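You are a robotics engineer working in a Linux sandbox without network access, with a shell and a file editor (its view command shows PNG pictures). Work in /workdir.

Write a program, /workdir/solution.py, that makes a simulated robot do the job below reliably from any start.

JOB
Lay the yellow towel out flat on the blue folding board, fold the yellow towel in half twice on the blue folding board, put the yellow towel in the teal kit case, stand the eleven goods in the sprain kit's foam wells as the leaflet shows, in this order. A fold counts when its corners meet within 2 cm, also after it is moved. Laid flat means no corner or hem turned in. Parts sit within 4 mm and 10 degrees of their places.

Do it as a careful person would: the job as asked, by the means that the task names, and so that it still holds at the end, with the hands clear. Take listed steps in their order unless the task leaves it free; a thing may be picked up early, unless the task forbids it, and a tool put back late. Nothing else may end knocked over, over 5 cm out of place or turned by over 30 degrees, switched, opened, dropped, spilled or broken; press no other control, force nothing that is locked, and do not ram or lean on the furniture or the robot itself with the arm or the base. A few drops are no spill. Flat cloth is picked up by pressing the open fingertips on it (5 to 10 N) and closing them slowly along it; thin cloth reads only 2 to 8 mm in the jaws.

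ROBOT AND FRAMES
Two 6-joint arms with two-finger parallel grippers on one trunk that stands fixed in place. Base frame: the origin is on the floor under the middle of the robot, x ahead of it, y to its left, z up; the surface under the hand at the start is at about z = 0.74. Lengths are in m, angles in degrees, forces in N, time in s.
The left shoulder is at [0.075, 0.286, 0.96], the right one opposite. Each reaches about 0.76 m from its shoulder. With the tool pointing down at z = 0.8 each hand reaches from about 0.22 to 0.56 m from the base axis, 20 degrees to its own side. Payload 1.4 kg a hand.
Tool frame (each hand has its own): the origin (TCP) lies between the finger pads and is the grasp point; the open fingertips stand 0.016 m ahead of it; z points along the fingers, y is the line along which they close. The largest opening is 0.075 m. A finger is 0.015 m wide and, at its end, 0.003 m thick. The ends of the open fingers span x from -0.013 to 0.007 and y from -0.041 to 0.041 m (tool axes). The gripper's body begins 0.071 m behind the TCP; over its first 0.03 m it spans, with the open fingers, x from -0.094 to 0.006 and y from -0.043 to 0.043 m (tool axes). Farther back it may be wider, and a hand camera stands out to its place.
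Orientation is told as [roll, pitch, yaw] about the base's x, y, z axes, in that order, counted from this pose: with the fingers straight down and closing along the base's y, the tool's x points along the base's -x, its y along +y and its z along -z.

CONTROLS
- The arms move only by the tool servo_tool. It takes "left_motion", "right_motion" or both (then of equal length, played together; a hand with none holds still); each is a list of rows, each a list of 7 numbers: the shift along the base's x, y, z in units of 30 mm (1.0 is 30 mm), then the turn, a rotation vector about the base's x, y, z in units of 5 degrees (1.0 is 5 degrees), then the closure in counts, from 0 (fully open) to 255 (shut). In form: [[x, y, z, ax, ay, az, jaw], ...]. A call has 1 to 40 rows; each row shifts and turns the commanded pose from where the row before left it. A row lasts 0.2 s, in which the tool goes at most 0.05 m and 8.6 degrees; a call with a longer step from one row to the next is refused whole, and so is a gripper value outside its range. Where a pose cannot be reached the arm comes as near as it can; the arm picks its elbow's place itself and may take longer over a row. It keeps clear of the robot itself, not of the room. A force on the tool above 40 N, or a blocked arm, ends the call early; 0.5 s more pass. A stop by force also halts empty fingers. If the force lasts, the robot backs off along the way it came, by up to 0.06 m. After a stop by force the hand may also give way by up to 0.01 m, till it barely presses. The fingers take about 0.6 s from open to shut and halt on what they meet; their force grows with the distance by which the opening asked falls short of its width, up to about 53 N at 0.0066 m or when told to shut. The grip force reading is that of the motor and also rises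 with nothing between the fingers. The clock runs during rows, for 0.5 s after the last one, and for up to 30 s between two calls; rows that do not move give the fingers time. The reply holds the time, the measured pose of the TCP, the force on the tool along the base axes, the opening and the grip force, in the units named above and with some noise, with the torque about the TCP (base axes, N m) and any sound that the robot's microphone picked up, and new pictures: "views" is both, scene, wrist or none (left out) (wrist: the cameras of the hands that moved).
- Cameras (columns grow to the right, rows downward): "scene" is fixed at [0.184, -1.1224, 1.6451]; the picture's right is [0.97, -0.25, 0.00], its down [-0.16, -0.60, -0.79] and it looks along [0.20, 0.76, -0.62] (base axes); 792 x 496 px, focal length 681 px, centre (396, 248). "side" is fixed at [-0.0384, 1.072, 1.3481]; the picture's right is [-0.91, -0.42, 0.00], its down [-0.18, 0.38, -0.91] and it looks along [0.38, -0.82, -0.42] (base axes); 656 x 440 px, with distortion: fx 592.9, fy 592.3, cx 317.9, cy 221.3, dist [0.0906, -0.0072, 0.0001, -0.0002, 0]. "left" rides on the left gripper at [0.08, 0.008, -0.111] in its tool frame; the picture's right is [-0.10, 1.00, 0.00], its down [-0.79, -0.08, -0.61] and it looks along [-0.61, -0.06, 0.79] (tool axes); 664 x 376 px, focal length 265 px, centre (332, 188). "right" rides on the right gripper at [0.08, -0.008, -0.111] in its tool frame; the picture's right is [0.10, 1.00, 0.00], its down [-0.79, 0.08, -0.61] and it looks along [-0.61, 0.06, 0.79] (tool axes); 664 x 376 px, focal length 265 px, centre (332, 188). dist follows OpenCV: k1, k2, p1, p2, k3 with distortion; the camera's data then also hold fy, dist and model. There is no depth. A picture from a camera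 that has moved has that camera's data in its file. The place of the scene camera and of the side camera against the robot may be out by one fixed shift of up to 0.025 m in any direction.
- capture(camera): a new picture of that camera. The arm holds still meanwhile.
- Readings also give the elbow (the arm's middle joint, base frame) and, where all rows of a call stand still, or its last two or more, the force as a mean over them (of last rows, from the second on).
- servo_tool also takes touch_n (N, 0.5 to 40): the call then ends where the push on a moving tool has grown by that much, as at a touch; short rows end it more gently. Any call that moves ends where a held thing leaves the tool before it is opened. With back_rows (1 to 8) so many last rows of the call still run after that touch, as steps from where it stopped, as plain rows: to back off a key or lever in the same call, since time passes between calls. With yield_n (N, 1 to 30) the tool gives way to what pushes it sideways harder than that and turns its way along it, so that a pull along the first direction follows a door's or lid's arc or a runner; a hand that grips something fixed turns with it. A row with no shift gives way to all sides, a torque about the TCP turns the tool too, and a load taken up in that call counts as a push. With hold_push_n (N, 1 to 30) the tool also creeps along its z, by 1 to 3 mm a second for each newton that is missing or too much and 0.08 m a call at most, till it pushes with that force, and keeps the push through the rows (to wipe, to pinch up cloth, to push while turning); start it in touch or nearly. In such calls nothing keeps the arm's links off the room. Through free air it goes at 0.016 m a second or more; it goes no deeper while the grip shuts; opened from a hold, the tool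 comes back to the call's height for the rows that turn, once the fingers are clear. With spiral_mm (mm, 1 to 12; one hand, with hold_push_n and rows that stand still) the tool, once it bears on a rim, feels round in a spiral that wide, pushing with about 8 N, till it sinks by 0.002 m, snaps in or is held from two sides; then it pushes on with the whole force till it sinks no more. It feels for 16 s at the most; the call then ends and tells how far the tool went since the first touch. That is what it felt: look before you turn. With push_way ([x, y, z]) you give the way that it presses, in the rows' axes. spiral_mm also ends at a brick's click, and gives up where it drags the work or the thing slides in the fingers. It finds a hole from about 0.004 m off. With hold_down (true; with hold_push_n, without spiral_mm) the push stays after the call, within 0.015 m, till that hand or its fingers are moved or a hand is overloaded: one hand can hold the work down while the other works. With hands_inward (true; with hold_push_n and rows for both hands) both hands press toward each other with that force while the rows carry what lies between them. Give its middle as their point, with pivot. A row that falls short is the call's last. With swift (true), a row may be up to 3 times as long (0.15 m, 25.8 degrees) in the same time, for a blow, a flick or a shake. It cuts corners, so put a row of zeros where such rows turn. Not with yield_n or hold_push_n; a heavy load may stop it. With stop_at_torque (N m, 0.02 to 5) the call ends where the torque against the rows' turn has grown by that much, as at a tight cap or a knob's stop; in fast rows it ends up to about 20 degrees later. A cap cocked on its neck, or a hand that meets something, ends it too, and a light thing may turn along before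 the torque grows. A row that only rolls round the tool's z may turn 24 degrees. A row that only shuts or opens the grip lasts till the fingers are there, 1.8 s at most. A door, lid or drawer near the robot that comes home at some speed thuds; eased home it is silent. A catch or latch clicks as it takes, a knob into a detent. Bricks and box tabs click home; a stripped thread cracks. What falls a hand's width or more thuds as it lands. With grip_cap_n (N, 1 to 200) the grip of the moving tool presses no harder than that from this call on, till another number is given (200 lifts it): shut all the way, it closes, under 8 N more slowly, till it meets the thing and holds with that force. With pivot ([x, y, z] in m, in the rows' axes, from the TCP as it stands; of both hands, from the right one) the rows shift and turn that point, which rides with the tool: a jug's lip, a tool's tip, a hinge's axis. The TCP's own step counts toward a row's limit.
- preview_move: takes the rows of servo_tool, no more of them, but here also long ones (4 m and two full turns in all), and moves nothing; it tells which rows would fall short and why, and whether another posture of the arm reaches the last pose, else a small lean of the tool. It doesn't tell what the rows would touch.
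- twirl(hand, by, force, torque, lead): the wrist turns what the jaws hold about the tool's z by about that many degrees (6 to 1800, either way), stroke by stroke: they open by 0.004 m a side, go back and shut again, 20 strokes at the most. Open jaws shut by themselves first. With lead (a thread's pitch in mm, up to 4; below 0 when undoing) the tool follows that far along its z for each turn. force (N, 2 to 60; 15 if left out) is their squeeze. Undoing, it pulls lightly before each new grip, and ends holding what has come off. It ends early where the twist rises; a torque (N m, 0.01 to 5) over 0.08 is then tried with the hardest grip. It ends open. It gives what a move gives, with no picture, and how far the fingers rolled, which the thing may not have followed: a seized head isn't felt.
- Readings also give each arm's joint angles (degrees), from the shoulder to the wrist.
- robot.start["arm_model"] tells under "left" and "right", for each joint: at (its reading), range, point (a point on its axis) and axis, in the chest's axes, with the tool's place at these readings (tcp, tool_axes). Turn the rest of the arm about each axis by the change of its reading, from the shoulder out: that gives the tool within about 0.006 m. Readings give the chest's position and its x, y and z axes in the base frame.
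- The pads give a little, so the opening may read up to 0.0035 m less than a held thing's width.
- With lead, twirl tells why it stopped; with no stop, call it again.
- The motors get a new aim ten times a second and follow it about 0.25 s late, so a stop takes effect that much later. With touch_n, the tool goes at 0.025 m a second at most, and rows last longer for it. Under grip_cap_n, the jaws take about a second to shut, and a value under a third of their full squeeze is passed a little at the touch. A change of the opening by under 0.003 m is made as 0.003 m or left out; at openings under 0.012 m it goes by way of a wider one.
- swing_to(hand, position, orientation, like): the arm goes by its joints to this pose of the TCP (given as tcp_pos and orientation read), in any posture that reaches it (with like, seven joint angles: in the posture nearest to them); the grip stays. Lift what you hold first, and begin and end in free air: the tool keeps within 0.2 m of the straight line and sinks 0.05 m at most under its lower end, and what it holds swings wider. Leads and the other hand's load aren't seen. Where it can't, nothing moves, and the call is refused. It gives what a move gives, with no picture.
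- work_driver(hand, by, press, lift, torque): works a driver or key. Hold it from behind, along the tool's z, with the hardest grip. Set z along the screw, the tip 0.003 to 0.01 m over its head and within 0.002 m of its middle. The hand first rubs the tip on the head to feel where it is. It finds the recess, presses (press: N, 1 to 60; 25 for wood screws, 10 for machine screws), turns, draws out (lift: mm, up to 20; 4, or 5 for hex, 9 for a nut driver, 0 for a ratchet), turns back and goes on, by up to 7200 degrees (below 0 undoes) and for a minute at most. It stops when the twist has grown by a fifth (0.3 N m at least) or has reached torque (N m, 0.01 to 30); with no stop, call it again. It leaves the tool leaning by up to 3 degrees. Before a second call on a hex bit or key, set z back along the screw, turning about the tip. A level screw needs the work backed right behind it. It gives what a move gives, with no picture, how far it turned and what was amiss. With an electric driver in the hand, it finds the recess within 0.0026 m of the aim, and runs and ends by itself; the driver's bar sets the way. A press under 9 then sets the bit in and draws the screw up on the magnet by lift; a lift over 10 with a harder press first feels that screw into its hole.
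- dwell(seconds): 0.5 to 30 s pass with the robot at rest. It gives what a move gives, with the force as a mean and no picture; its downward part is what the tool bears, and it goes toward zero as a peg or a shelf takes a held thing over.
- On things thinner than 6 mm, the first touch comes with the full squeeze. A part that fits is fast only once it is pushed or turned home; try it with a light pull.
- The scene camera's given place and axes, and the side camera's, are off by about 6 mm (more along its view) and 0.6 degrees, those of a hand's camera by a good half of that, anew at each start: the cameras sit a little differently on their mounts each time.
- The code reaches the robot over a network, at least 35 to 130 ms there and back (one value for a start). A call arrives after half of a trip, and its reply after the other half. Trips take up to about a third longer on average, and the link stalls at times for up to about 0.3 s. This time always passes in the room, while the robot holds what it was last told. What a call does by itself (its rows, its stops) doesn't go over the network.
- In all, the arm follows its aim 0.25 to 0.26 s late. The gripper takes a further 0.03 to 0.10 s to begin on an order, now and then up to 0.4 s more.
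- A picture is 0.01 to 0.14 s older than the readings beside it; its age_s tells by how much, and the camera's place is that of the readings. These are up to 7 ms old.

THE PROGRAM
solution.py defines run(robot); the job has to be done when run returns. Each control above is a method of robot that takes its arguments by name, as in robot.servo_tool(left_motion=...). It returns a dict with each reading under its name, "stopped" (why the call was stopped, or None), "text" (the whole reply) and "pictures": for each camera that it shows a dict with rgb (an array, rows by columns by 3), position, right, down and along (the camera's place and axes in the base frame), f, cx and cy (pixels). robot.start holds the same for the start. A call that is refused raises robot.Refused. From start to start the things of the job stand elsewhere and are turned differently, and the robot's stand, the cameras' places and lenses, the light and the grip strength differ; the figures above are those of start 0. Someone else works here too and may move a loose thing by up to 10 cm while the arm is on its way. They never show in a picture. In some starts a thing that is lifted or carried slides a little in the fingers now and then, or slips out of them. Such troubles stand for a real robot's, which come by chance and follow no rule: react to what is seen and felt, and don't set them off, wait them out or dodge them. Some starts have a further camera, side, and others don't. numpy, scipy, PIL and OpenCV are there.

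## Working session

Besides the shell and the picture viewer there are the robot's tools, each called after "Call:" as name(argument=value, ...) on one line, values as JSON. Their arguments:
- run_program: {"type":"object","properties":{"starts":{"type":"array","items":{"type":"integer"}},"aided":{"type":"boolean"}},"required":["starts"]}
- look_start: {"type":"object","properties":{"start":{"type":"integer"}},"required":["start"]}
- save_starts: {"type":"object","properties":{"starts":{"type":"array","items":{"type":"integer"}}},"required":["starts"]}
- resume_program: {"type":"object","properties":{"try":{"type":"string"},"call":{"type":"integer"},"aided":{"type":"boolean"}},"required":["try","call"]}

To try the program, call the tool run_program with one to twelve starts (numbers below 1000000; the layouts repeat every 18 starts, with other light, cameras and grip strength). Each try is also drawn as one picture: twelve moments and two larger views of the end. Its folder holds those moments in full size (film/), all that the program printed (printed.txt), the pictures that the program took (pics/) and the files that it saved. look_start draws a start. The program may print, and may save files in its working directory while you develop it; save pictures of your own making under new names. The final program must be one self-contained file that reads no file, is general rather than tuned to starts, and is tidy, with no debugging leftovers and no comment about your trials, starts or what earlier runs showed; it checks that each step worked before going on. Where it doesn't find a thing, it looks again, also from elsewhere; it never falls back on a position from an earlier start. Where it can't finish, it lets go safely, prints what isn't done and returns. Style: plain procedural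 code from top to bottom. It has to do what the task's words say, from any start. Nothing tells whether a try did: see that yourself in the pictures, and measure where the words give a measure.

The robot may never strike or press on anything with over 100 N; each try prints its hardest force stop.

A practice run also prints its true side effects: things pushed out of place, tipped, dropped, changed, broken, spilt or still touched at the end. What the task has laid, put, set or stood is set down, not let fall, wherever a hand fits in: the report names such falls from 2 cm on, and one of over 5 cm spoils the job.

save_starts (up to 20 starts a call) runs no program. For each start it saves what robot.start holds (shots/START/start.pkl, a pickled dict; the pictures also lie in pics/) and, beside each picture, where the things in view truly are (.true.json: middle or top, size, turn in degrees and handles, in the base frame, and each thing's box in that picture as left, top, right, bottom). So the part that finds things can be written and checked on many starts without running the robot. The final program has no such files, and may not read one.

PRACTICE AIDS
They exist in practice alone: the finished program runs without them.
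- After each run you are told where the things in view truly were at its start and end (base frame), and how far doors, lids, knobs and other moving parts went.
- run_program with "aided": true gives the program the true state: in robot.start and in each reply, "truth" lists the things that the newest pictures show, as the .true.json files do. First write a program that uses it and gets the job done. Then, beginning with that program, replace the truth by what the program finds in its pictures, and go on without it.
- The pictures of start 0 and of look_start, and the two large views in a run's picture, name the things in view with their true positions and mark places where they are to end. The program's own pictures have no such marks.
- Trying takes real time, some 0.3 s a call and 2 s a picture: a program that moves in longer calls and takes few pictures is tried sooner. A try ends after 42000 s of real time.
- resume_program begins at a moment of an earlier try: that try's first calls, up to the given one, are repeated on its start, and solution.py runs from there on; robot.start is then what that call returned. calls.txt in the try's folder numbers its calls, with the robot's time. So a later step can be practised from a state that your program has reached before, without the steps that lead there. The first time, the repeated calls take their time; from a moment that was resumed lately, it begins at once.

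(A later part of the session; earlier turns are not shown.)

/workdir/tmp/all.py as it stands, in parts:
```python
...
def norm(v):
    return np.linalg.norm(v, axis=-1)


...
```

Call:
run_program(starts=[0,1,2,3,4,5,6,7,8,9,10,11], aided=true)

```text
start 0: the program ran to its end; ended at 538 s after 248 calls; force stops 0; side effects: none; picture: runs/024_start0/film.png
truly, at the start (base frame, m): yellow towel middle [0.484, 0.161, 0.764], its own corners [[0.491, 0.249, 0.749], [0.431, 0.143, 0.748], [0.468, 0.025, 0.749], [0.57, 0.229, 0.75]], 35% lying open; blue folding board top [0.455, 0.2, 0.746], turned -90.0 degrees; teal kit case top [0.385, -0.151, 0.744], turned -89.0 degrees; teal kit case middle [0.447, -0.149, 0.752], turned -89.0 degrees; beige crepe bandage middle [0.335, -0.411, 0.765], turned -124.0 degrees; beige crepe bandage middle [0.637, -0.318, 0.765], turned -33.0 degrees; blue spray can middle [0.465, -0.419, 0.785], turned 43.0 degrees; green balm jar middle [0.61, -0.478, 0.76], turned 62.0 degrees; white strapping roll middle [0.647, -0.413, 0.752], turned 93.0 degrees; white strapping roll middle [0.44, -0.511, 0.752], turned 53.0 degrees; red plaster box middle [0.462, -0.343, 0.767], turned -37.0 degrees; pink saline vial middle [0.474, -0.294, 0.766], turned -7.0 degrees; pink saline vial middle [0.349, -0.358, 0.766], turned -178.0 degrees; pink saline vial middle [0.577, -0.366, 0.766], turned 151.0 degrees; pink saline vial middle [0.313, -0.471, 0.766], turned 5.0 degrees
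truly, at the end (base frame, m): yellow towel middle [0.478, 0.231, 0.764], its own corners [[0.498, 0.335, 0.753], [0.507, 0.334, 0.756], [0.47, 0.111, 0.751], [0.493, 0.334, 0.749]], 28% lying open; blue folding board top [0.455, 0.2, 0.746], turned -90.0 degrees; teal kit case top [0.385, -0.151, 0.744], turned -89.0 degrees; teal kit case middle [0.447, -0.149, 0.752], turned -89.0 degrees; beige crepe bandage middle [0.335, -0.411, 0.765], turned -124.0 degrees; beige crepe bandage middle [0.637, -0.318, 0.765], turned -33.0 degrees; blue spray can middle [0.465, -0.419, 0.785], turned 43.0 degrees; green balm jar middle [0.61, -0.478, 0.76], turned 62.0 degrees; white strapping roll middle [0.647, -0.413, 0.752], turned 93.0 degrees; white strapping roll middle [0.44, -0.511, 0.752], turned 53.0 degrees; red plaster box middle [0.462, -0.343, 0.767], turned -37.0 degrees; pink saline vial middle [0.474, -0.294, 0.766], turned -7.0 degrees; pink saline vial middle [0.349, -0.358, 0.766], turned -178.0 degrees; pink saline vial middle [0.577, -0.366, 0.766], turned 151.0 degrees; pink saline vial middle [0.313, -0.471, 0.766], turned 5.0 degrees

start 1: the program ran to its end; ended at 492 s after 233 calls; force stops 0; side effects: none; picture: runs/024_start1/film.png
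truly, at the start (base frame, m): yellow towel middle [0.399, 0.265, 0.766], its own corners [[0.364, 0.347, 0.749], [0.363, 0.227, 0.75], [0.472, 0.271, 0.754], [0.417, 0.357, 0.749]], 38% lying open; blue folding board top [0.405, 0.25, 0.746], turned -90.0 degrees; teal kit case top [0.328, -0.118, 0.744], turned -83.0 degrees; teal kit case middle [0.39, -0.111, 0.752], turned -83.0 degrees; beige crepe bandage middle [0.376, -0.329, 0.765], turned 164.0 degrees; beige crepe bandage middle [0.446, -0.394, 0.765], turned -107.0 degrees; blue spray can middle [0.242, -0.299, 0.785], turned 178.0 degrees; green balm jar middle [0.326, -0.433, 0.76], turned 59.0 degrees; white strapping roll middle [0.495, -0.287, 0.752], turned 64.0 degrees; white strapping roll middle [0.246, -0.373, 0.752], turned -144.0 degrees; red plaster box middle [0.629, -0.352, 0.767], turned 67.0 degrees; pink saline vial middle [0.619, -0.125, 0.766], turned -108.0 degrees; pink saline vial middle [0.704, -0.347, 0.766], turned -109.0 degrees; pink saline vial middle [0.548, -0.377, 0.766], turned 77.0 degrees; pink saline vial middle [0.604, -0.246, 0.766], turned -39.0 degrees
truly, at the end (base frame, m): yellow towel middle [0.336, -0.121, 0.758], its own corners [[0.41, -0.082, 0.763], [0.405, -0.049, 0.758], [0.398, -0.049, 0.749], [0.391, -0.045, 0.747]], 25% lying open; blue folding board top [0.405, 0.25, 0.746], turned -90.0 degrees; teal kit case top [0.328, -0.118, 0.744], turned -83.0 degrees; teal kit case middle [0.39, -0.111, 0.752], turned -83.0 degrees; beige crepe bandage middle [0.376, -0.329, 0.765], turned 164.0 degrees; beige crepe bandage middle [0.446, -0.394, 0.765], turned -107.0 degrees; blue spray can middle [0.242, -0.299, 0.785], turned 178.0 degrees; green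 balm jar middle [0.326, -0.433, 0.76], turned 59.0 degrees; white strapping roll middle [0.495, -0.287, 0.752], turned 64.0 degrees; white strapping roll middle [0.246, -0.373, 0.752], turned -144.0 degrees; red plaster box middle [0.629, -0.352, 0.767], turned 67.0 degrees; pink saline vial middle [0.619, -0.125, 0.766], turned -108.0 degrees; pink saline vial middle [0.704, -0.347, 0.766], turned -109.0 degrees; pink saline vial middle [0.548, -0.377, 0.766], turned 77.0 degrees; pink saline vial middle [0.604, -0.246, 0.766], turned -39.0 degrees; leaflet middle [0.759, -0.077, 0.873], turned -88.0 degrees

start 2: the program ran to its end; ended at 534 s after 230 calls; force stops 0; side effects: none; picture: runs/024_start2/film.png
truly, at the start (base frame, m): yellow towel middle [0.408, 0.326, 0.767], its own corners [[0.359, 0.409, 0.749], [0.38, 0.289, 0.749], [0.486, 0.227, 0.749], [0.434, 0.409, 0.749]], 35% lying open; blue folding board top [0.455, 0.35, 0.746], turned -90.0 degrees; teal kit case top [0.376, 0.015, 0.744], turned -95.0 degrees; teal kit case middle [0.439, 0.009, 0.752], turned -95.0 degrees; beige crepe bandage middle [0.456, -0.177, 0.765], turned 105.0 degrees; beige crepe bandage middle [0.367, -0.161, 0.765], turned -7.0 degrees; blue spray can middle [0.51, -0.264, 0.785], turned -132.0 degrees; green balm jar middle [0.635, -0.343, 0.76], turned 33.0 degrees; white strapping roll middle [0.593, -0.239, 0.752], turned 39.0 degrees; white strapping roll middle [0.457, -0.386, 0.752], turned 90.0 degrees; red plaster box middle [0.597, -0.166, 0.767], turned 72.0 degrees; pink saline vial middle [0.264, -0.191, 0.766], turned 137.0 degrees; pink saline vial middle [0.38, -0.24, 0.766], turned 103.0 degrees; pink saline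 vial middle [0.313, -0.164, 0.766], turned 104.0 degrees; pink saline vial middle [0.417, -0.301, 0.766], turned 24.0 degrees
truly, at the end (base frame, m): yellow towel middle [0.478, 0.398, 0.761], its own corners [[0.527, 0.486, 0.756], [0.527, 0.477, 0.751], [0.531, 0.465, 0.749], [0.533, 0.472, 0.766]], 26% lying open; blue folding board top [0.455, 0.35, 0.746], turned -90.0 degrees; teal kit case top [0.376, 0.015, 0.744], turned -95.0 degrees; teal kit case middle [0.439, 0.009, 0.752], turned -95.0 degrees; beige crepe bandage middle [0.456, -0.177, 0.765], turned 105.0 degrees; beige crepe bandage middle [0.367, -0.161, 0.765], turned -7.0 degrees; blue spray can middle [0.51, -0.264, 0.785], turned -132.0 degrees; green balm jar middle [0.635, -0.343, 0.76], turned 33.0 degrees; white strapping roll middle [0.593, -0.239, 0.752], turned 39.0 degrees; white strapping roll middle [0.457, -0.386, 0.752], turned 90.0 degrees; red plaster box middle [0.597, -0.166, 0.767], turned 72.0 degrees; pink saline vial middle [0.264, -0.191, 0.766], turned 137.0 degrees; pink saline vial middle [0.38, -0.24, 0.766], turned 103.0 degrees; pink saline vial middle [0.313, -0.164, 0.766], turned 104.0 degrees; pink saline vial middle [0.417, -0.301, 0.766], turned 24.0 degrees; leaflet middle [0.765, 0.099, 0.873], turned -87.0 degrees
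   call 73 stopped: stopped in row 6 (right hand): the arm was blocked; the commanded pose is now the measured one
   call 208 stopped: stopped in row 9 (left hand): the held thing left the tool; the commanded pose is now the measured one

start 3: the program ran to its end; ended at 487 s after 253 calls; force stops 0; side effects: none; picture: runs/024_start3/film.png
truly, at the start (base frame, m): yellow towel middle [0.337, 0.341, 0.763], its own corners [[0.314, 0.432, 0.749], [0.291, 0.312, 0.748], [0.392, 0.185, 0.749], [0.41, 0.408, 0.749]], 43% lying open; blue folding board top [0.355, 0.35, 0.746], turned -90.0 degrees; teal kit case top [0.257, 0.024, 0.744], turned -89.0 degrees; teal kit case middle [0.319, 0.025, 0.752], turned -89.0 degrees; beige crepe bandage middle [0.177, -0.277, 0.765], turned 18.0 degrees; beige crepe bandage middle [0.466, -0.339, 0.765], turned 82.0 degrees; blue spray can middle [0.368, -0.284, 0.785], turned -136.0 degrees; green balm jar middle [0.306, -0.375, 0.76], turned -137.0 degrees; white strapping roll middle [0.456, -0.27, 0.752], turned 60.0 degrees; white strapping roll middle [0.324, -0.145, 0.752], turned 154.0 degrees; red plaster box middle [0.433, -0.204, 0.767], turned -81.0 degrees; pink saline vial middle [0.319, -0.212, 0.766], turned 92.0 degrees; pink saline vial middle [0.515, -0.24, 0.766], turned 150.0 degrees; pink saline vial middle [0.556, -0.28, 0.766], turned -105.0 degrees; pink saline vial middle [0.399, -0.372, 0.766], turned -7.0 degrees
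truly, at the end (base frame, m): yellow towel middle [0.266, 0.029, 0.758], its own corners [[0.332, 0.099, 0.758], [0.328, 0.089, 0.77], [0.325, 0.097, 0.747], [0.326, 0.1, 0.752]], 25% lying open; blue folding board top [0.355, 0.35, 0.746], turned -90.0 degrees; teal kit case top [0.257, 0.024, 0.744], turned -89.0 degrees; teal kit case middle [0.319, 0.025, 0.752], turned -89.0 degrees; beige crepe bandage middle [0.177, -0.277, 0.765], turned 18.0 degrees; beige crepe bandage middle [0.466, -0.339, 0.765], turned 82.0 degrees; blue spray can middle [0.368, -0.284, 0.785], turned -136.0 degrees; green balm jar middle [0.306, -0.375, 0.76], turned -137.0 degrees; white strapping roll middle [0.456, -0.27, 0.752], turned 60.0 degrees; white strapping roll middle [0.324, -0.145, 0.752], turned 154.0 degrees; red plaster box middle [0.433, -0.204, 0.767], turned -81.0 degrees; pink saline vial middle [0.319, -0.212, 0.766], turned 92.0 degrees; pink saline vial middle [0.515, -0.24, 0.766], turned 150.0 degrees; pink saline vial middle [0.556, -0.28, 0.766], turned -105.0 degrees; pink saline vial middle [0.399, -0.372, 0.766], turned -7.0 degrees; leaflet middle [0.731, -0.009, 0.873], turned -90.0 degrees

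start 4: the program ran to its end; ended at 518 s after 234 calls; force stops 0; side effects: none; picture: runs/024_start4/film.png
truly, at the start (base frame, m): yellow towel middle [0.395, 0.272, 0.763], its own corners [[0.387, 0.357, 0.749], [0.334, 0.247, 0.749], [0.462, 0.127, 0.749], [0.454, 0.323, 0.749]], 46% lying open; blue folding board top [0.405, 0.25, 0.746], turned -90.0 degrees; teal kit case top [0.306, -0.077, 0.744], turned -92.0 degrees; teal kit case middle [0.369, -0.079, 0.752], turned -92.0 degrees; beige crepe bandage middle [0.325, -0.295, 0.765], turned 122.0 degrees; beige crepe bandage middle [0.508, -0.339, 0.765], turned -109.0 degrees; blue spray can middle [0.382, -0.46, 0.785], turned -139.0 degrees; green balm jar middle [0.579, -0.245, 0.76], turned 69.0 degrees; white strapping roll middle [0.578, -0.456, 0.752], turned -117.0 degrees; white strapping roll middle [0.403, -0.375, 0.752], turned 60.0 degrees; red plaster box middle [0.239, -0.337, 0.767], turned 135.0 degrees; pink saline vial middle [0.337, -0.406, 0.766], turned 150.0 degrees; pink saline vial middle [0.277, -0.49, 0.766], turned -40.0 degrees; pink saline vial middle [0.662, -0.318, 0.766], turned 133.0 degrees; pink saline vial middle [0.643, -0.359, 0.766], turned 125.0 degrees
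truly, at the end (base frame, m): yellow towel middle [0.418, 0.288, 0.762], its own corners [[0.468, 0.357, 0.749], [0.467, 0.367, 0.749], [0.474, 0.37, 0.752], [0.478, 0.356, 0.766]], 26% lying open; blue folding board top [0.405, 0.25, 0.746], turned -90.0 degrees; teal kit case top [0.306, -0.077, 0.744], turned -92.0 degrees; teal kit case middle [0.369, -0.079, 0.752], turned -92.0 degrees; beige crepe bandage middle [0.325, -0.295, 0.765], turned 122.0 degrees; beige crepe bandage middle [0.508, -0.339, 0.765], turned -109.0 degrees; blue spray can middle [0.382, -0.46, 0.785], turned -139.0 degrees; green balm jar middle [0.579, -0.245, 0.76], turned 69.0 degrees; white strapping roll middle [0.578, -0.456, 0.752], turned -117.0 degrees; white strapping roll middle [0.403, -0.375, 0.752], turned 60.0 degrees; red plaster box middle [0.239, -0.337, 0.767], turned 135.0 degrees; pink saline vial middle [0.337, -0.406, 0.766], turned 150.0 degrees; pink saline vial middle [0.277, -0.49, 0.766], turned -40.0 degrees; pink saline vial middle [0.662, -0.318, 0.766], turned 133.0 degrees; pink saline vial middle [0.643, -0.359, 0.766], turned 125.0 degrees

start 5: the program ran to its end; ended at 506 s after 198 calls; force stops 0; side effects: none; picture: runs/024_start5/film.png
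truly, at the start (base frame, m): yellow towel middle [0.378, 0.231, 0.763], its own corners [[0.373, 0.321, 0.749], [0.329, 0.204, 0.749], [0.368, 0.112, 0.772], [0.458, 0.285, 0.749]], 34% lying open; blue folding board top [0.405, 0.2, 0.746], turned -90.0 degrees; teal kit case top [0.312, -0.127, 0.744], turned -90.0 degrees; teal kit case middle [0.375, -0.127, 0.752], turned -90.0 degrees; beige crepe bandage middle [0.223, -0.321, 0.765], turned 98.0 degrees; beige crepe bandage middle [0.442, -0.366, 0.765], turned -90.0 degrees; blue spray can middle [0.548, -0.344, 0.785], turned -57.0 degrees; green balm jar middle [0.308, -0.521, 0.76], turned 176.0 degrees; white strapping roll middle [0.318, -0.329, 0.752], turned -147.0 degrees; white strapping roll middle [0.393, -0.298, 0.752], turned -165.0 degrees; red plaster box middle [0.549, -0.423, 0.767], turned -6.0 degrees; pink saline vial middle [0.255, -0.459, 0.766], turned -81.0 degrees; pink saline vial middle [0.497, -0.354, 0.766], turned 143.0 degrees; pink saline vial middle [0.583, -0.271, 0.766], turned -25.0 degrees; pink saline vial middle [0.632, -0.263, 0.766], turned 38.0 degrees
truly, at the end (base frame, m): yellow towel middle [0.313, -0.123, 0.759], its own corners [[0.387, -0.058, 0.747], [0.37, -0.061, 0.765], [0.379, -0.051, 0.761], [0.38, -0.068, 0.753]], 26% lying open; blue folding board top [0.405, 0.2, 0.746], turned -90.0 degrees; teal kit case top [0.312, -0.127, 0.744], turned -90.0 degrees; teal kit case middle [0.375, -0.127, 0.752], turned -90.0 degrees; beige crepe bandage middle [0.223, -0.321, 0.765], turned 98.0 degrees; beige crepe bandage middle [0.442, -0.366, 0.765], turned -90.0 degrees; blue spray can middle [0.548, -0.344, 0.785], turned -57.0 degrees; green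 balm jar middle [0.308, -0.521, 0.76], turned 176.0 degrees; white strapping roll middle [0.318, -0.329, 0.752], turned -147.0 degrees; white strapping roll middle [0.393, -0.298, 0.752], turned -165.0 degrees; red plaster box middle [0.549, -0.423, 0.767], turned -6.0 degrees; pink saline vial middle [0.255, -0.459, 0.766], turned -81.0 degrees; pink saline vial middle [0.497, -0.354, 0.766], turned 143.0 degrees; pink saline vial middle [0.583, -0.271, 0.766], turned -25.0 degrees; pink saline vial middle [0.632, -0.263, 0.766], turned 38.0 degrees; leaflet middle [0.765, -0.206, 0.873], turned -93.0 degrees

start 6: the program ran to its end; ended at 353 s after 169 calls; force stops 0; side effects: none; picture: runs/024_start6/film.png
truly, at the start (base frame, m): yellow towel middle [0.496, 0.319, 0.767], its own corners [[0.468, 0.394, 0.749], [0.47, 0.284, 0.749], [0.556, 0.2, 0.796], [0.539, 0.406, 0.749]], 37% lying open; blue folding board top [0.455, 0.3, 0.746], turned -90.0 degrees; teal kit case top [0.424, -0.032, 0.744], turned -90.0 degrees; teal kit case middle [0.487, -0.032, 0.752], turned -90.0 degrees; beige crepe bandage middle [0.486, -0.387, 0.765], turned 67.0 degrees; beige crepe bandage middle [0.61, -0.195, 0.765], turned -18.0 degrees; blue spray can middle [0.571, -0.401, 0.785], turned -25.0 degrees; green balm jar middle [0.379, -0.392, 0.76], turned 169.0 degrees; white strapping roll middle [0.435, -0.207, 0.752], turned -123.0 degrees; white strapping roll middle [0.338, -0.23, 0.752], turned -73.0 degrees; red plaster box middle [0.603, -0.313, 0.767], turned 149.0 degrees; pink saline vial middle [0.314, -0.359, 0.766], turned 30.0 degrees; pink saline vial middle [0.506, -0.25, 0.766], turned -140.0 degrees; pink saline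 vial middle [0.53, -0.301, 0.766], turned -74.0 degrees; pink saline vial middle [0.427, -0.281, 0.766], turned 111.0 degrees
truly, at the end (base frame, m): yellow towel middle [0.426, -0.023, 0.761], its own corners [[0.487, 0.023, 0.782], [0.493, 0.038, 0.767], [0.491, 0.035, 0.759], [0.455, -0.003, 0.746]], 22% lying open; blue folding board top [0.455, 0.3, 0.746], turned -90.0 degrees; teal kit case top [0.424, -0.032, 0.744], turned -90.0 degrees; teal kit case middle [0.487, -0.032, 0.752], turned -90.0 degrees; beige crepe bandage middle [0.486, -0.387, 0.765], turned 67.0 degrees; beige crepe bandage middle [0.61, -0.195, 0.765], turned -18.0 degrees; blue spray can middle [0.571, -0.401, 0.785], turned -25.0 degrees; green balm jar middle [0.379, -0.392, 0.76], turned 169.0 degrees; white strapping roll middle [0.435, -0.207, 0.752], turned -123.0 degrees; white strapping roll middle [0.338, -0.23, 0.752], turned -73.0 degrees; red plaster box middle [0.603, -0.313, 0.767], turned 149.0 degrees; pink saline vial middle [0.314, -0.359, 0.766], turned 30.0 degrees; pink saline vial middle [0.506, -0.25, 0.766], turned -140.0 degrees; pink saline vial middle [0.53, -0.301, 0.766], turned -74.0 degrees; pink saline vial middle [0.427, -0.281, 0.766], turned 111.0 degrees; leaflet middle [0.785, -0.039, 0.873], turned -85.0 degrees
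   call 32 stopped: stopped in row 4 (right hand): the held thing left the tool; the commanded pose is now the measured one
   call 84 stopped: stopped in row 4 (right hand): the held thing left the tool; the commanded pose is now the measured one

start 7: the program ran to its end; ended at 542 s after 249 calls; force stops 0; side effects: none; picture: runs/024_start7/film.png
truly, at the start (base frame, m): yellow towel middle [0.38, 0.325, 0.766], its own corners [[0.336, 0.399, 0.749], [0.36, 0.285, 0.748], [0.507, 0.227, 0.749], [0.407, 0.406, 0.749]], 41% lying open; blue folding board top [0.355, 0.35, 0.746], turned -90.0 degrees; teal kit case top [0.284, 0.028, 0.744], turned -90.0 degrees; teal kit case middle [0.347, 0.028, 0.752], turned -90.0 degrees; beige crepe bandage middle [0.25, -0.212, 0.765], turned -116.0 degrees; beige crepe bandage middle [0.402, -0.32, 0.765], turned -118.0 degrees; blue spray can middle [0.465, -0.296, 0.785], turned 175.0 degrees; green balm jar middle [0.314, -0.315, 0.76], turned 150.0 degrees; white strapping roll middle [0.436, -0.15, 0.752], turned 137.0 degrees; white strapping roll middle [0.214, -0.31, 0.752], turned -73.0 degrees; red plaster box middle [0.566, -0.17, 0.767], turned 71.0 degrees; pink saline vial middle [0.294, -0.134, 0.766], turned 149.0 degrees; pink saline vial middle [0.59, -0.059, 0.766], turned -1.0 degrees; pink saline vial middle [0.511, -0.291, 0.766], turned 131.0 degrees; pink saline vial middle [0.512, -0.169, 0.766], turned -13.0 degrees
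truly, at the end (base frame, m): yellow towel middle [0.286, 0.031, 0.758], its own corners [[0.345, 0.113, 0.753], [0.343, 0.104, 0.751], [0.336, 0.099, 0.747], [0.339, 0.096, 0.769]], 25% lying open; blue folding board top [0.355, 0.35, 0.746], turned -90.0 degrees; teal kit case top [0.284, 0.028, 0.744], turned -90.0 degrees; teal kit case middle [0.347, 0.028, 0.752], turned -90.0 degrees; beige crepe bandage middle [0.25, -0.212, 0.765], turned -116.0 degrees; beige crepe bandage middle [0.402, -0.32, 0.765], turned -118.0 degrees; blue spray can middle [0.465, -0.296, 0.785], turned 175.0 degrees; green balm jar middle [0.314, -0.315, 0.76], turned 150.0 degrees; white strapping roll middle [0.436, -0.15, 0.752], turned 137.0 degrees; white strapping roll middle [0.214, -0.31, 0.752], turned -73.0 degrees; red plaster box middle [0.566, -0.17, 0.767], turned 71.0 degrees; pink saline vial middle [0.294, -0.134, 0.766], turned 149.0 degrees; pink saline vial middle [0.59, -0.059, 0.766], turned -1.0 degrees; pink saline vial middle [0.511, -0.291, 0.766], turned 131.0 degrees; pink saline vial middle [0.512, -0.169, 0.766], turned -13.0 degrees; leaflet middle [0.73, -0.006, 0.873], turned -91.0 degrees

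start 8: the program ran to its end; ended at 466 s after 234 calls; force stops 0; side effects: none; picture: runs/024_start8/film.png
truly, at the start (base frame, m): yellow towel middle [0.353, 0.254, 0.764], its own corners [[0.352, 0.348, 0.749], [0.3, 0.232, 0.749], [0.345, 0.116, 0.749], [0.429, 0.313, 0.749]], 34% lying open; blue folding board top [0.355, 0.25, 0.746], turned -90.0 degrees; teal kit case top [0.275, -0.091, 0.744], turned -89.0 degrees; teal kit case middle [0.337, -0.09, 0.752], turned -89.0 degrees; beige crepe bandage middle [0.226, -0.282, 0.765], turned -110.0 degrees; beige crepe bandage middle [0.297, -0.349, 0.765], turned -16.0 degrees; blue spray can middle [0.568, -0.32, 0.785], turned -39.0 degrees; green balm jar middle [0.461, -0.493, 0.76], turned 81.0 degrees; white strapping roll middle [0.334, -0.453, 0.752], turned 60.0 degrees; white strapping roll middle [0.401, -0.396, 0.752], turned 0.0 degrees; red plaster box middle [0.465, -0.293, 0.767], turned 28.0 degrees; pink saline vial middle [0.318, -0.246, 0.766], turned -135.0 degrees; pink saline vial middle [0.4, -0.255, 0.766], turned 14.0 degrees; pink saline vial middle [0.528, -0.235, 0.766], turned 1.0 degrees; pink saline vial middle [0.25, -0.485, 0.766], turned 96.0 degrees
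truly, at the end (base frame, m): yellow towel middle [0.366, 0.293, 0.762], its own corners [[0.416, 0.375, 0.758], [0.427, 0.361, 0.766], [0.407, 0.372, 0.749], [0.411, 0.379, 0.754]], 26% lying open; blue folding board top [0.355, 0.25, 0.746], turned -90.0 degrees; teal kit case top [0.275, -0.09, 0.744], turned -89.0 degrees; teal kit case middle [0.337, -0.089, 0.752], turned -89.0 degrees; beige crepe bandage middle [0.226, -0.282, 0.765], turned -110.0 degrees; beige crepe bandage middle [0.297, -0.349, 0.765], turned -16.0 degrees; blue spray can middle [0.568, -0.32, 0.785], turned -39.0 degrees; green balm jar middle [0.461, -0.493, 0.76], turned 81.0 degrees; white strapping roll middle [0.334, -0.453, 0.752], turned 60.0 degrees; white strapping roll middle [0.401, -0.396, 0.752], turned 0.0 degrees; red plaster box middle [0.465, -0.293, 0.767], turned 28.0 degrees; pink saline vial middle [0.318, -0.246, 0.766], turned -135.0 degrees; pink saline vial middle [0.4, -0.255, 0.766], turned 14.0 degrees; pink saline vial middle [0.528, -0.235, 0.766], turned 1.0 degrees; pink saline vial middle [0.25, -0.485, 0.766], turned 96.0 degrees
   call 206 stopped: stopped in row 8 (left hand): the held thing left the tool; the commanded pose is now the measured one

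start 9: the program ran to its end; ended at 313 s after 143 calls; force stops 0; side effects: none; picture: runs/024_start9/film.png
truly, at the start (base frame, m): yellow towel middle [0.484, 0.253, 0.764], its own corners [[0.482, 0.336, 0.749], [0.431, 0.223, 0.749], [0.489, 0.122, 0.753], [0.547, 0.31, 0.749]], 35% lying open; blue folding board top [0.455, 0.3, 0.746], turned -90.0 degrees; teal kit case top [0.365, -0.081, 0.744], turned -89.0 degrees; teal kit case middle [0.427, -0.08, 0.752], turned -89.0 degrees; beige crepe bandage middle [0.284, -0.276, 0.765], turned -137.0 degrees; beige crepe bandage middle [0.505, -0.276, 0.765], turned -102.0 degrees; blue spray can middle [0.667, -0.255, 0.785], turned 173.0 degrees; green balm jar middle [0.397, -0.31, 0.76], turned 124.0 degrees; white strapping roll middle [0.585, -0.31, 0.752], turned 12.0 degrees; white strapping roll middle [0.593, -0.402, 0.752], turned 104.0 degrees; red plaster box middle [0.724, -0.347, 0.767], turned -92.0 degrees; pink saline vial middle [0.688, -0.06, 0.766], turned -113.0 degrees; pink saline vial middle [0.564, -0.257, 0.766], turned 85.0 degrees; pink saline vial middle [0.656, -0.126, 0.766], turned 51.0 degrees; pink saline vial middle [0.526, -0.397, 0.766], turned -16.0 degrees
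truly, at the end (base frame, m): yellow towel middle [0.364, -0.059, 0.758], its own corners [[0.427, 0.006, 0.756], [0.42, -0.001, 0.772], [0.427, 0.025, 0.747], [0.409, 0.015, 0.755]], 25% lying open; blue folding board top [0.455, 0.3, 0.746], turned -90.0 degrees; teal kit case top [0.365, -0.081, 0.744], turned -89.0 degrees; teal kit case middle [0.427, -0.08, 0.752], turned -89.0 degrees; beige crepe bandage middle [0.284, -0.276, 0.765], turned -137.0 degrees; beige crepe bandage middle [0.505, -0.276, 0.765], turned -102.0 degrees; blue spray can middle [0.667, -0.255, 0.785], turned 173.0 degrees; green balm jar middle [0.397, -0.31, 0.76], turned 124.0 degrees; white strapping roll middle [0.585, -0.31, 0.752], turned 12.0 degrees; white strapping roll middle [0.593, -0.402, 0.752], turned 104.0 degrees; red plaster box middle [0.724, -0.347, 0.767], turned -92.0 degrees; pink saline vial middle [0.688, -0.06, 0.766], turned -113.0 degrees; pink saline vial middle [0.564, -0.257, 0.766], turned 85.0 degrees; pink saline vial middle [0.656, -0.126, 0.766], turned 51.0 degrees; pink saline vial middle [0.526, -0.397, 0.766], turned -16.0 degrees; leaflet middle [0.817, -0.101, 0.873], turned -89.0 degrees
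   call 55 stopped: stopped in row 6 (right hand): the held thing left the tool; the commanded pose is now the measured one

start 10: the program ran to its end; ended at 509 s after 240 calls; force stops 0; side effects: none; picture: runs/024_start10/film.png
truly, at the start (base frame, m): yellow towel middle [0.434, 0.375, 0.764], its own corners [[0.446, 0.458, 0.749], [0.378, 0.359, 0.748], [0.427, 0.231, 0.765], [0.513, 0.412, 0.75]], 40% lying open; blue folding board top [0.455, 0.35, 0.746], turned -90.0 degrees; teal kit case top [0.391, 0.009, 0.744], turned -92.0 degrees; teal kit case middle [0.453, 0.007, 0.752], turned -92.0 degrees; beige crepe bandage middle [0.329, -0.176, 0.765], turned -111.0 degrees; beige crepe bandage middle [0.737, -0.314, 0.765], turned -101.0 degrees; blue spray can middle [0.495, -0.386, 0.785], turned 24.0 degrees; green balm jar middle [0.537, -0.314, 0.76], turned -156.0 degrees; white strapping roll middle [0.42, -0.219, 0.752], turned -122.0 degrees; white strapping roll middle [0.343, -0.346, 0.752], turned 118.0 degrees; red plaster box middle [0.573, -0.155, 0.767], turned -109.0 degrees; pink saline vial middle [0.486, -0.174, 0.766], turned -161.0 degrees; pink saline vial middle [0.58, -0.253, 0.766], turned -77.0 degrees; pink saline vial middle [0.398, -0.281, 0.766], turned -13.0 degrees; pink saline vial middle [0.597, -0.301, 0.766], turned 36.0 degrees
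truly, at the end (base frame, m): yellow towel middle [0.478, 0.404, 0.758], its own corners [[0.552, 0.456, 0.767], [0.546, 0.476, 0.76], [0.54, 0.475, 0.754], [0.542, 0.482, 0.749]], 26% lying open; blue folding board top [0.455, 0.35, 0.746], turned -90.0 degrees; teal kit case top [0.391, 0.009, 0.744], turned -92.0 degrees; teal kit case middle [0.453, 0.007, 0.752], turned -92.0 degrees; beige crepe bandage middle [0.329, -0.176, 0.765], turned -111.0 degrees; beige crepe bandage middle [0.737, -0.314, 0.765], turned -101.0 degrees; blue spray can middle [0.495, -0.386, 0.785], turned 24.0 degrees; green balm jar middle [0.537, -0.314, 0.76], turned -156.0 degrees; white strapping roll middle [0.42, -0.219, 0.752], turned -122.0 degrees; white strapping roll middle [0.343, -0.346, 0.752], turned 118.0 degrees; red plaster box middle [0.573, -0.155, 0.767], turned -109.0 degrees; pink saline vial middle [0.486, -0.174, 0.766], turned -161.0 degrees; pink saline vial middle [0.58, -0.253, 0.766], turned -77.0 degrees; pink saline vial middle [0.398, -0.281, 0.766], turned -13.0 degrees; pink saline vial middle [0.597, -0.301, 0.766], turned 36.0 degrees

start 11: the program ran to its end; ended at 519 s after 243 calls; force stops 0; side effects: none; picture: runs/024_start11/film.png
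truly, at the start (base frame, m): yellow towel middle [0.378, 0.362, 0.763], its own corners [[0.383, 0.45, 0.749], [0.322, 0.344, 0.748], [0.375, 0.213, 0.773], [0.442, 0.389, 0.749]], 41% lying open; blue folding board top [0.355, 0.3, 0.746], turned -90.0 degrees; teal kit case top [0.261, -0.03, 0.744], turned -92.0 degrees; teal kit case middle [0.324, -0.032, 0.752], turned -92.0 degrees; beige crepe bandage middle [0.218, -0.318, 0.765], turned 152.0 degrees; beige crepe bandage middle [0.558, -0.207, 0.765], turned -103.0 degrees; blue spray can middle [0.54, -0.282, 0.785], turned -133.0 degrees; green balm jar middle [0.22, -0.401, 0.76], turned -111.0 degrees; white strapping roll middle [0.323, -0.216, 0.752], turned 178.0 degrees; white strapping roll middle [0.356, -0.347, 0.752], turned 10.0 degrees; red plaster box middle [0.404, -0.249, 0.767], turned 78.0 degrees; pink saline vial middle [0.274, -0.325, 0.766], turned 89.0 degrees; pink saline vial middle [0.556, -0.356, 0.766], turned -94.0 degrees; pink saline vial middle [0.424, -0.206, 0.766], turned 92.0 degrees; pink saline vial middle [0.482, -0.22, 0.766], turned 152.0 degrees
truly, at the end (base frame, m): yellow towel middle [0.263, -0.024, 0.757], its own corners [[0.33, 0.048, 0.757], [0.331, 0.028, 0.771], [0.329, 0.043, 0.747], [0.325, 0.05, 0.751]], 25% lying open; blue folding board top [0.355, 0.3, 0.746], turned -90.0 degrees; teal kit case top [0.261, -0.03, 0.744], turned -92.0 degrees; teal kit case middle [0.324, -0.032, 0.752], turned -92.0 degrees; beige crepe bandage middle [0.218, -0.318, 0.765], turned 152.0 degrees; beige crepe bandage middle [0.558, -0.207, 0.765], turned -103.0 degrees; blue spray can middle [0.54, -0.282, 0.785], turned -133.0 degrees; green balm jar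 middle [0.22, -0.401, 0.76], turned -111.0 degrees; white strapping roll middle [0.323, -0.216, 0.752], turned 178.0 degrees; white strapping roll middle [0.356, -0.347, 0.752], turned 10.0 degrees; red plaster box middle [0.404, -0.249, 0.767], turned 78.0 degrees; pink saline vial middle [0.274, -0.325, 0.766], turned 89.0 degrees; pink saline vial middle [0.556, -0.356, 0.766], turned -94.0 degrees; pink saline vial middle [0.424, -0.206, 0.766], turned 92.0 degrees; pink saline vial middle [0.482, -0.22, 0.766], turned 152.0 degrees; leaflet middle [0.73, 0.003, 0.873], turned -91.0 degrees
   call 221 stopped: stopped in row 8 (left hand): the held thing left the tool; the commanded pose is now the measured one
```

```bash
cd /workdir; cat > tmp/flow.py <<'EOF'
import sys,re
run=sys.argv[1]
import glob
for d in sorted(glob.glob(f'/workdir/runs/{run}_start*'),key=lambda s:int(s.split('start')[-1])):
    out=[]
    for l in open(d+'/dev.txt'):
        m=re.match(r'\[(\w+) m(\d+) c\d+ t(\d+) r(\d+) sp([\d.]+)/(\S+) v\d+\] ?(\[[^\]]*\])?',l)
        if m: out.append({'L1':'m%s:%s'%(m[2],m[5]),'tail':'t','apex':'a'}.get(m[1],'%s@%s%s'%(m[1],m[4],re.sub(r'\s+',' ',m[7] or ''))))
        elif l.startswith('MISSED'): out.append('!'+' '.join(l.split()[2:5]))
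        elif l.startswith('V2'): out.append('V2'+'sp'['True' in l])
        elif l.startswith('V1'): out.append('V1')
        elif l.startswith('flip'): out.append('F'+l[5])
    print(d.split('start')[-1],' '.join(out))
EOF
python tmp/flow.py 024
```

```text
0 m1:0.33 t a m4:0.98 m5:1.00 F1 L2@40[ 10 275] F2 L4@46[12 24] V2s bay@52[ 8 19] V1 !fingers did not bay@56[ 6 14] V1 L4@62[ 6 11] V2p bay@68[ 4 13] V1 !fingers did not bay@71[ 7 14] V1 L4@77[ 8 12] V2s bay@83[ 6 25] V1 !fingers did not bay@86[11 47] V1
1 m1:0.37 t a m4:0.85 m5:1.01 F1 L2@45[ 21 286] F2 L4@52[12 24] V2p bay@58[ 4 14] V1 !fingers did not bay@63[ 5 15] V1 !fingers did not bay@67[ 4 13] V1 !fingers did not bay@70[ 5 26] V1 !fingers did not bay@74[ 9 27] V1 !fingers did not bay@79[10 31] V1 !fingers did not bay@83[10 34] V1 !fingers did not bay@87[11 37] V1 !fingers did not
2 m1:0.34 t a m4:0.61 t a m7:1.00 F1 L2@55[ 16 304] F2 L4@62[ 9 16] V2p bay@67[ 6 15] V1 !fingers did not bay@73[10 20] V1 !fingers did not bay@78[11 25] V1 !fingers did not bay@82[10 23] V1 !fingers did not bay@87[11 21] V1
3 m1:0.42 t a m4:1.01 F1 L2@34[ 18 281] F2 L4@39[ 9 19] V2s bay@47[ 4 15] V1 !fingers did not bay@52[ 7 13] V1 !fingers did not bay@56[ 4 10] V1 !fingers did not bay@60[3 9] V1 !fingers did not bay@64[ 8 16] V1 !fingers did not bay@68[ 5 13] V1 !fingers did not bay@72[ 7 12] V1 !fingers did not bay@76[ 5 14] V1 !fingers did not bay@80[ 6 11]
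4 m1:0.45 t a m4:0.72 m5:0.94 m6:1.01 F1 L2@48[ 12 277] F2 L4@54[ 8 16] V2p bay@60[ 6 13] V1 !fingers did not bay@64[10 19] V1 !fingers did not bay@69[11 19] V1 !fingers did not bay@72[ 8 17] V1 !fingers did not bay@77[10 17] V1 !fingers did not bay@80[ 8 16] V1 !fingers did not bay@83[ 8 18] V1
5 m1:0.34 t !towel hangs too m3:0.36 t a m6:0.49 t !towel hangs too m8:0.51 t a m11:0.99 m12:1.01 F1 L2@77[ 21 304] F2 L4@83[14 27] V2p
6 m1:0.37 t a m4:0.84 m5:1.01 F1 L2@45[ 22 281] F2 L4@51[10 24] V2s bay@57[19 45] V1 !fingers did not bay@61[ 8 34] V1 !fingers did not bay@66[13 56]
7 m1:0.39 t a m4:0.98 !fingers closed on m5:0.97 m6:0.92 m7:1.03 F1 L2@57[ 29 306] F2 L4@61[ 9 28] V2p bay@67[13 22] V1 L4@73[11 20] V2p bay@77[ 8 18] V1 !fingers did not bay@80[ 7 20] V1 !fingers did not bay@86[ 7 15] V1 !fingers did not
8 m1:0.34 t a m4:1.00 F1 L2@35[ 12 281] F2 L4@41[ 7 12] V2p bay@49[ 6 14] V1 !fingers did not bay@53[ 8 19] V1 !fingers did not bay@56[ 7 23] V1 !fingers did not bay@61[ 8 24] V1 !fingers did not bay@65[ 8 22] V1 !fingers did not bay@69[ 9 21] V1 !fingers did not bay@73[ 9 24] V1 !fingers did not bay@79[12 18] V1 L4@86[ 8 24]
9 m1:0.33 t a m4:1.00 F1 L2@34[ 16 282] F2 L4@38[ 7 62] V2s bay@45[19 27] V1 !cloth is out bay@46[19 27] V1 !cloth is out bay@46[19 27] V1 !cloth is out bay@47[19 27] V1 !cloth is out bay@47[19 27] V1 !cloth is out bay@48[19 27] V1 !cloth is out bay@48[19 27] V1 !cloth is out bay@49[19 27] V1 !cloth is out bay@49[19 27]
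10 m1:0.39 t !towel hangs too m3:0.34 t a m6:0.97 m7:1.01 F1 L2@52[ 20 282] F2 L4@57[ 7 14] V2p bay@63[ 7 13] V1 L4@70[10 14] V2p bay@75[ 8 18] V1 !fingers did not bay@79[15 28] V1 !fingers did not bay@82[18 38] V1
11 m1:0.39 t a m4:1.00 F1 L2@39[ 16 275] F2 L4@45[ 4 14] V2p bay@52[ 5 17] V1 !fingers did not bay@57[ 6 24] V1 !fingers did not bay@61[ 6 26] V1 !fingers did not bay@65[ 6 20] V1 !fingers did not bay@71[ 5 20] V1 !fingers did not bay@75[ 4 22] V1 !fingers did not bay@80[ 4 19] V1 !fingers did not bay@86[ 4 19] V1 !fingers did not
```

```bash
cd /workdir; cat > tmp/fg.py <<'EOF'
import sys,re,glob,numpy as np
run=sys.argv[1]
A=lambda s:np.array(eval(re.sub(r'(?<=[\d.])\s+(?=[-\d])',',',s.replace('array',''))))
for d in sorted(glob.glob(f'/workdir/runs/{run}_start*'),key=lambda s:int(s.split('start')[-1])):
    L=[l.strip() for l in open(d+'/dev.txt')];s=d.split('start')[-1]
    for i,l in enumerate(L):
        if l.startswith('flip') and i+1<len(L) and L[i+1].startswith('end'):
            g=eval(l[7:].replace('array',''));e,ct=L[i+1][4:].split(')] ');e=eval(e.replace('array','')+')]');ct=np.array(eval(ct))
            nx=[x for x in L[i:] if x.startswith('[L')]
            if not nx or '[[' not in nx[0]: continue
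            C=np.array(eval(re.search(r'\[\[.*\]\]',nx[0])[0]))
            f=lambda v:'(%s)'%','.join('%d'%x for x in np.round(v))
            if l[5]=='1':
                o=[]
                for (h,c,sp,goal),(_,tip,g2) in zip(sorted(g),sorted(e)):
                    k=np.argsort(np.linalg.norm(C[:,:2]-g2,axis=1))[:2];k=k[np.argsort(-ct[k,0])];b,t=k
                    o.append(f'{h} spot{f(sp)} moved{f(C[b,:2]-goal)} seenerr{f(np.array(g2)-ct[b,:2])} tip-bot{f(np.array(tip)[:2]-ct[b,:2])} top-tip{f(C[t,:2]-np.array(tip)[:2])} TOP-BOT{f(C[t]-C[b])} z{C[b,2]}')
                if sys.argv[2]=='1': print(s,' | '.join(o))
            elif sys.argv[2]=='2':
                (h,c,sp,goal),(_,tip,g2)=g[0],e[0];low=np.argsort(-ct[:,1])[:2];low=low[np.argsort(ct[low,2])];up=[k for k in range(4) if k not in low];up=sorted(up,key=lambda k:C[k,2]);b=low[0]
                print(s,f'spot{f(sp)} goal-L0{f(np.array(g2)-ct[b,:2])} tip-L0{f(np.array(tip)[:2]-ct[b,:2])} held{[f(ct[k]-np.r_[ct[b,:2],0]) for k in up]} after',*[f(C[k]-np.r_[C[b,:2],0]) for k in [*low,*up]],'moved',f(C[b,:2]-goal),L[i-1][:22])
EOF
python tmp/fg.py 024 1; python tmp/fg.py 024 2; echo; python tmp/fg.py 021 2
```

```text
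0 l spot(25,-17) moved(-8,-7) seenerr(-1,4) tip-bot(-24,-4) top-tip(18,9) TOP-BOT(-7,5,13) z3 | r spot(32,14) moved(-18,-2) seenerr(6,4) tip-bot(-25,27) top-tip(28,-15) TOP-BOT(1,10,22) z3
1 l spot(25,-15) moved(-13,1) seenerr(3,1) tip-bot(-22,-8) top-tip(16,19) TOP-BOT(-7,10,1) z9 | r spot(29,14) moved(-19,-5) seenerr(5,4) tip-bot(-23,28) top-tip(38,-14) TOP-BOT(16,14,6) z10
2 l spot(29,-18) moved(-5,0) seenerr(-4,0) tip-bot(-32,-10) top-tip(26,17) TOP-BOT(-6,7,16) z3 | r spot(32,19) moved(-11,-5) seenerr(3,5) tip-bot(-30,33) top-tip(40,-19) TOP-BOT(9,13,15) z3
3 l spot(26,-21) moved(-19,2) seenerr(-1,2) tip-bot(-23,-11) top-tip(11,25) TOP-BOT(-4,8,17) z3 | r spot(31,10) moved(4,6) seenerr(-7,-3) tip-bot(-38,18) top-tip(57,0) TOP-BOT(10,15,17) z3
4 l spot(26,-17) moved(-18,5) seenerr(-4,-1) tip-bot(-30,-13) top-tip(30,18) TOP-BOT(1,4,16) z4 | r spot(29,9) moved(-13,6) seenerr(-4,-7) tip-bot(-33,15) top-tip(38,-5) TOP-BOT(5,11,13) z10
5 l spot(26,-19) moved(0,-2) seenerr(-6,2) tip-bot(-32,-10) top-tip(26,18) TOP-BOT(-7,8,15) z3 | r spot(28,10) moved(-6,-4) seenerr(-10,4) tip-bot(-38,24) top-tip(50,-7) TOP-BOT(13,17,7) z4
6 l spot(27,-19) moved(-21,2) seenerr(3,0) tip-bot(-21,-12) top-tip(26,22) TOP-BOT(6,9,8) z4 | r spot(33,9) moved(-4,1) seenerr(2,1) tip-bot(-31,22) top-tip(61,-8) TOP-BOT(18,12,6) z6
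7 l spot(26,-21) moved(-15,-3) seenerr(2,2) tip-bot(-26,-13) top-tip(28,20) TOP-BOT(0,7,7) z6 | r spot(32,15) moved(-26,-6) seenerr(4,6) tip-bot(-29,33) top-tip(50,-17) TOP-BOT(24,16,-5) z8
8 l spot(24,-21) moved(-9,3) seenerr(-1,2) tip-bot(-24,-13) top-tip(15,19) TOP-BOT(-9,7,9) z3 | r spot(28,8) moved(2,1) seenerr(-12,-1) tip-bot(-38,22) top-tip(39,-10) TOP-BOT(1,12,15) z3
9 l spot(26,-24) moved(-4,-6) seenerr(-3,2) tip-bot(-31,-12) top-tip(28,17) TOP-BOT(-3,6,7) z3 | r spot(30,8) moved(-17,-6) seenerr(5,8) tip-bot(-23,28) top-tip(21,-11) TOP-BOT(-1,16,16) z3
10 l spot(25,-19) moved(-11,-8) seenerr(-3,1) tip-bot(-26,-11) top-tip(21,20) TOP-BOT(-4,10,5) z3 | r spot(27,12) moved(-14,-5) seenerr(5,9) tip-bot(-25,27) top-tip(34,-2) TOP-BOT(1,20,18) z10
11 l spot(24,-21) moved(-16,0) seenerr(1,0) tip-bot(-23,-16) top-tip(26,14) TOP-BOT(1,-1,19) z3 | r spot(28,9) moved(-8,-2) seenerr(3,3) tip-bot(-28,24) top-tip(38,-8) TOP-BOT(4,15,15) z3
0 spot(-61,44) goal-L0(-7,5) tip-L0(-64,-45) held['(-21,-65,28)', '(-30,-72,24)'] after (0,0,3) (-7,6,11) (-19,15,16) (-21,3,24) moved (9,-25) held l 7.4 d[45 49]
1 spot(-60,41) goal-L0(-8,11) tip-L0(-56,-43) held['(-23,-62,24)', '(-6,-57,25)'] after (0,0,7) (-6,10,9) (-24,4,23) (-7,14,25) moved (16,-27) held l 8.0 d[39 49]
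2 spot(-63,45) goal-L0(-2,10) tip-L0(-60,-43) held['(-2,-54,40)', '(-16,-67,26)'] after (0,0,3) (-2,7,8) (-2,16,20) (-11,8,24) moved (5,-27) held l 7.4 d[47 59]
3 spot(-68,39) goal-L0(1,11) tip-L0(-52,-46) held['(1,-55,31)', '(-13,-61,24)'] after (0,0,3) (-1,8,11) (-6,15,20) (-19,4,25) moved (10,-26) held l 7.5 d[41 53]
4 spot(-62,42) goal-L0(5,4) tip-L0(-49,-45) held['(-1,-61,35)', '(-12,-71,29)'] after (0,0,3) (3,7,11) (6,14,18) (-3,1,22) moved (-3,-15) held l 7.9 d[42 48]
5 spot(-63,44) goal-L0(-5,7) tip-L0(-63,-44) held['(-9,-57,33)', '(-31,-69,28)'] after (0,0,3) (-7,6,10) (-11,19,18) (-25,9,21) moved (3,-18) held l 7.5 d[45 51]
6 spot(-63,46) goal-L0(11,6) tip-L0(-43,-49) held['(-12,-70,24)', '(8,-68,26)'] after (0,0,3) (8,9,9) (-10,-2,21) (9,12,22) moved (-4,-21) held l 7.1 d[37 54]
7 spot(-63,47) goal-L0(0,10) tip-L0(-62,-40) held['(-2,-62,40)', '(-24,-61,24)'] after (0,0,4) (0,7,11) (4,15,23) (-24,10,26) moved (6,-20) held l 7.2 d[42 60]
8 spot(-62,48) goal-L0(-10,8) tip-L0(-64,-50) held['(-2,-61,36)', '(-9,-77,27)'] after (0,0,3) (-10,6,9) (-5,5,18) (-7,-4,25) moved (12,-21) held l 7.2 d[58 60]
9 spot(-53,57) goal-L0(-6,7) tip-L0(-70,-39) held['(3,-38,50)', '(-18,-78,27)'] after (0,0,3) (-3,5,10) (7,-2,16) (-17,-55,53) moved (8,-32) held l 6.7 d[59 74]
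10 spot(-65,44) goal-L0(-4,13) tip-L0(-67,-38) held['(-1,-58,48)', '(-15,-71,26)'] after (0,0,3) (-5,10,7) (2,14,7) (-4,6,24) moved (3,-24) held l 8.3 d[56 70]
11 spot(-59,48) goal-L0(11,0) tip-L0(-47,-52) held['(11,-67,40)', '(-2,-81,26)'] after (0,0,3) (4,1,12) (8,3,19) (8,-11,27) moved (-5,-8) held l 8.1 d[51 59]

11 spot(-55,56) goal-L0(0,2) tip-L0(-57,-51) held['(1,-70,32)', '(-3,-76,26)'] after (0,0,3) (4,2,11) (5,7,18) (5,-8,26) moved (10,-25) held l 6.5 d[61 61]
12 spot(-58,56) goal-L0(-1,5) tip-L0(-62,-49) held['(-9,-80,40)', '(-11,-83,27)'] after (0,0,3) (0,4,9) (5,6,14) (2,-9,23) moved (7,-27) held l 7.0 d[58 59]
13 spot(-68,38) goal-L0(-4,9) tip-L0(-56,-50) held['(0,-55,30)', '(-20,-74,28)'] after (0,0,3) (-4,7,18) (-14,14,16) (-21,3,22) moved (12,-32) held l 8.0 d[44 55]
14 spot(-60,49) goal-L0(6,3) tip-L0(-53,-48) held['(5,-62,36)', '(-11,-70,26)'] after (0,0,3) (3,3,9) (8,11,18) (-2,1,21) moved (0,-27) held l 6.8 d[47 57]
15 spot(-59,47) goal-L0(-7,8) tip-L0(-65,-42) held['(-17,-70,36)', '(-25,-74,25)'] after (0,0,3) (-3,3,11) (-8,16,16) (-17,2,25) moved (10,-28) held l 7.8 d[48 52]
16 spot(-57,53) goal-L0(-3,3) tip-L0(-64,-47) held['(-5,-69,37)', '(-14,-79,29)'] after (0,0,3) (1,2,8) (-3,7,20) (-5,-6,22) moved (6,-16) held l 7.3 d[55 60]
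17 spot(-60,48) goal-L0(-13,17) tip-L0(-68,-40) held['(8,-10,25)', '(-16,-75,28)'] after (0,0,3) (-7,13,8) (10,-9,12) (-4,3,20) moved (17,-34) held l 6.1 d[60 81]
```

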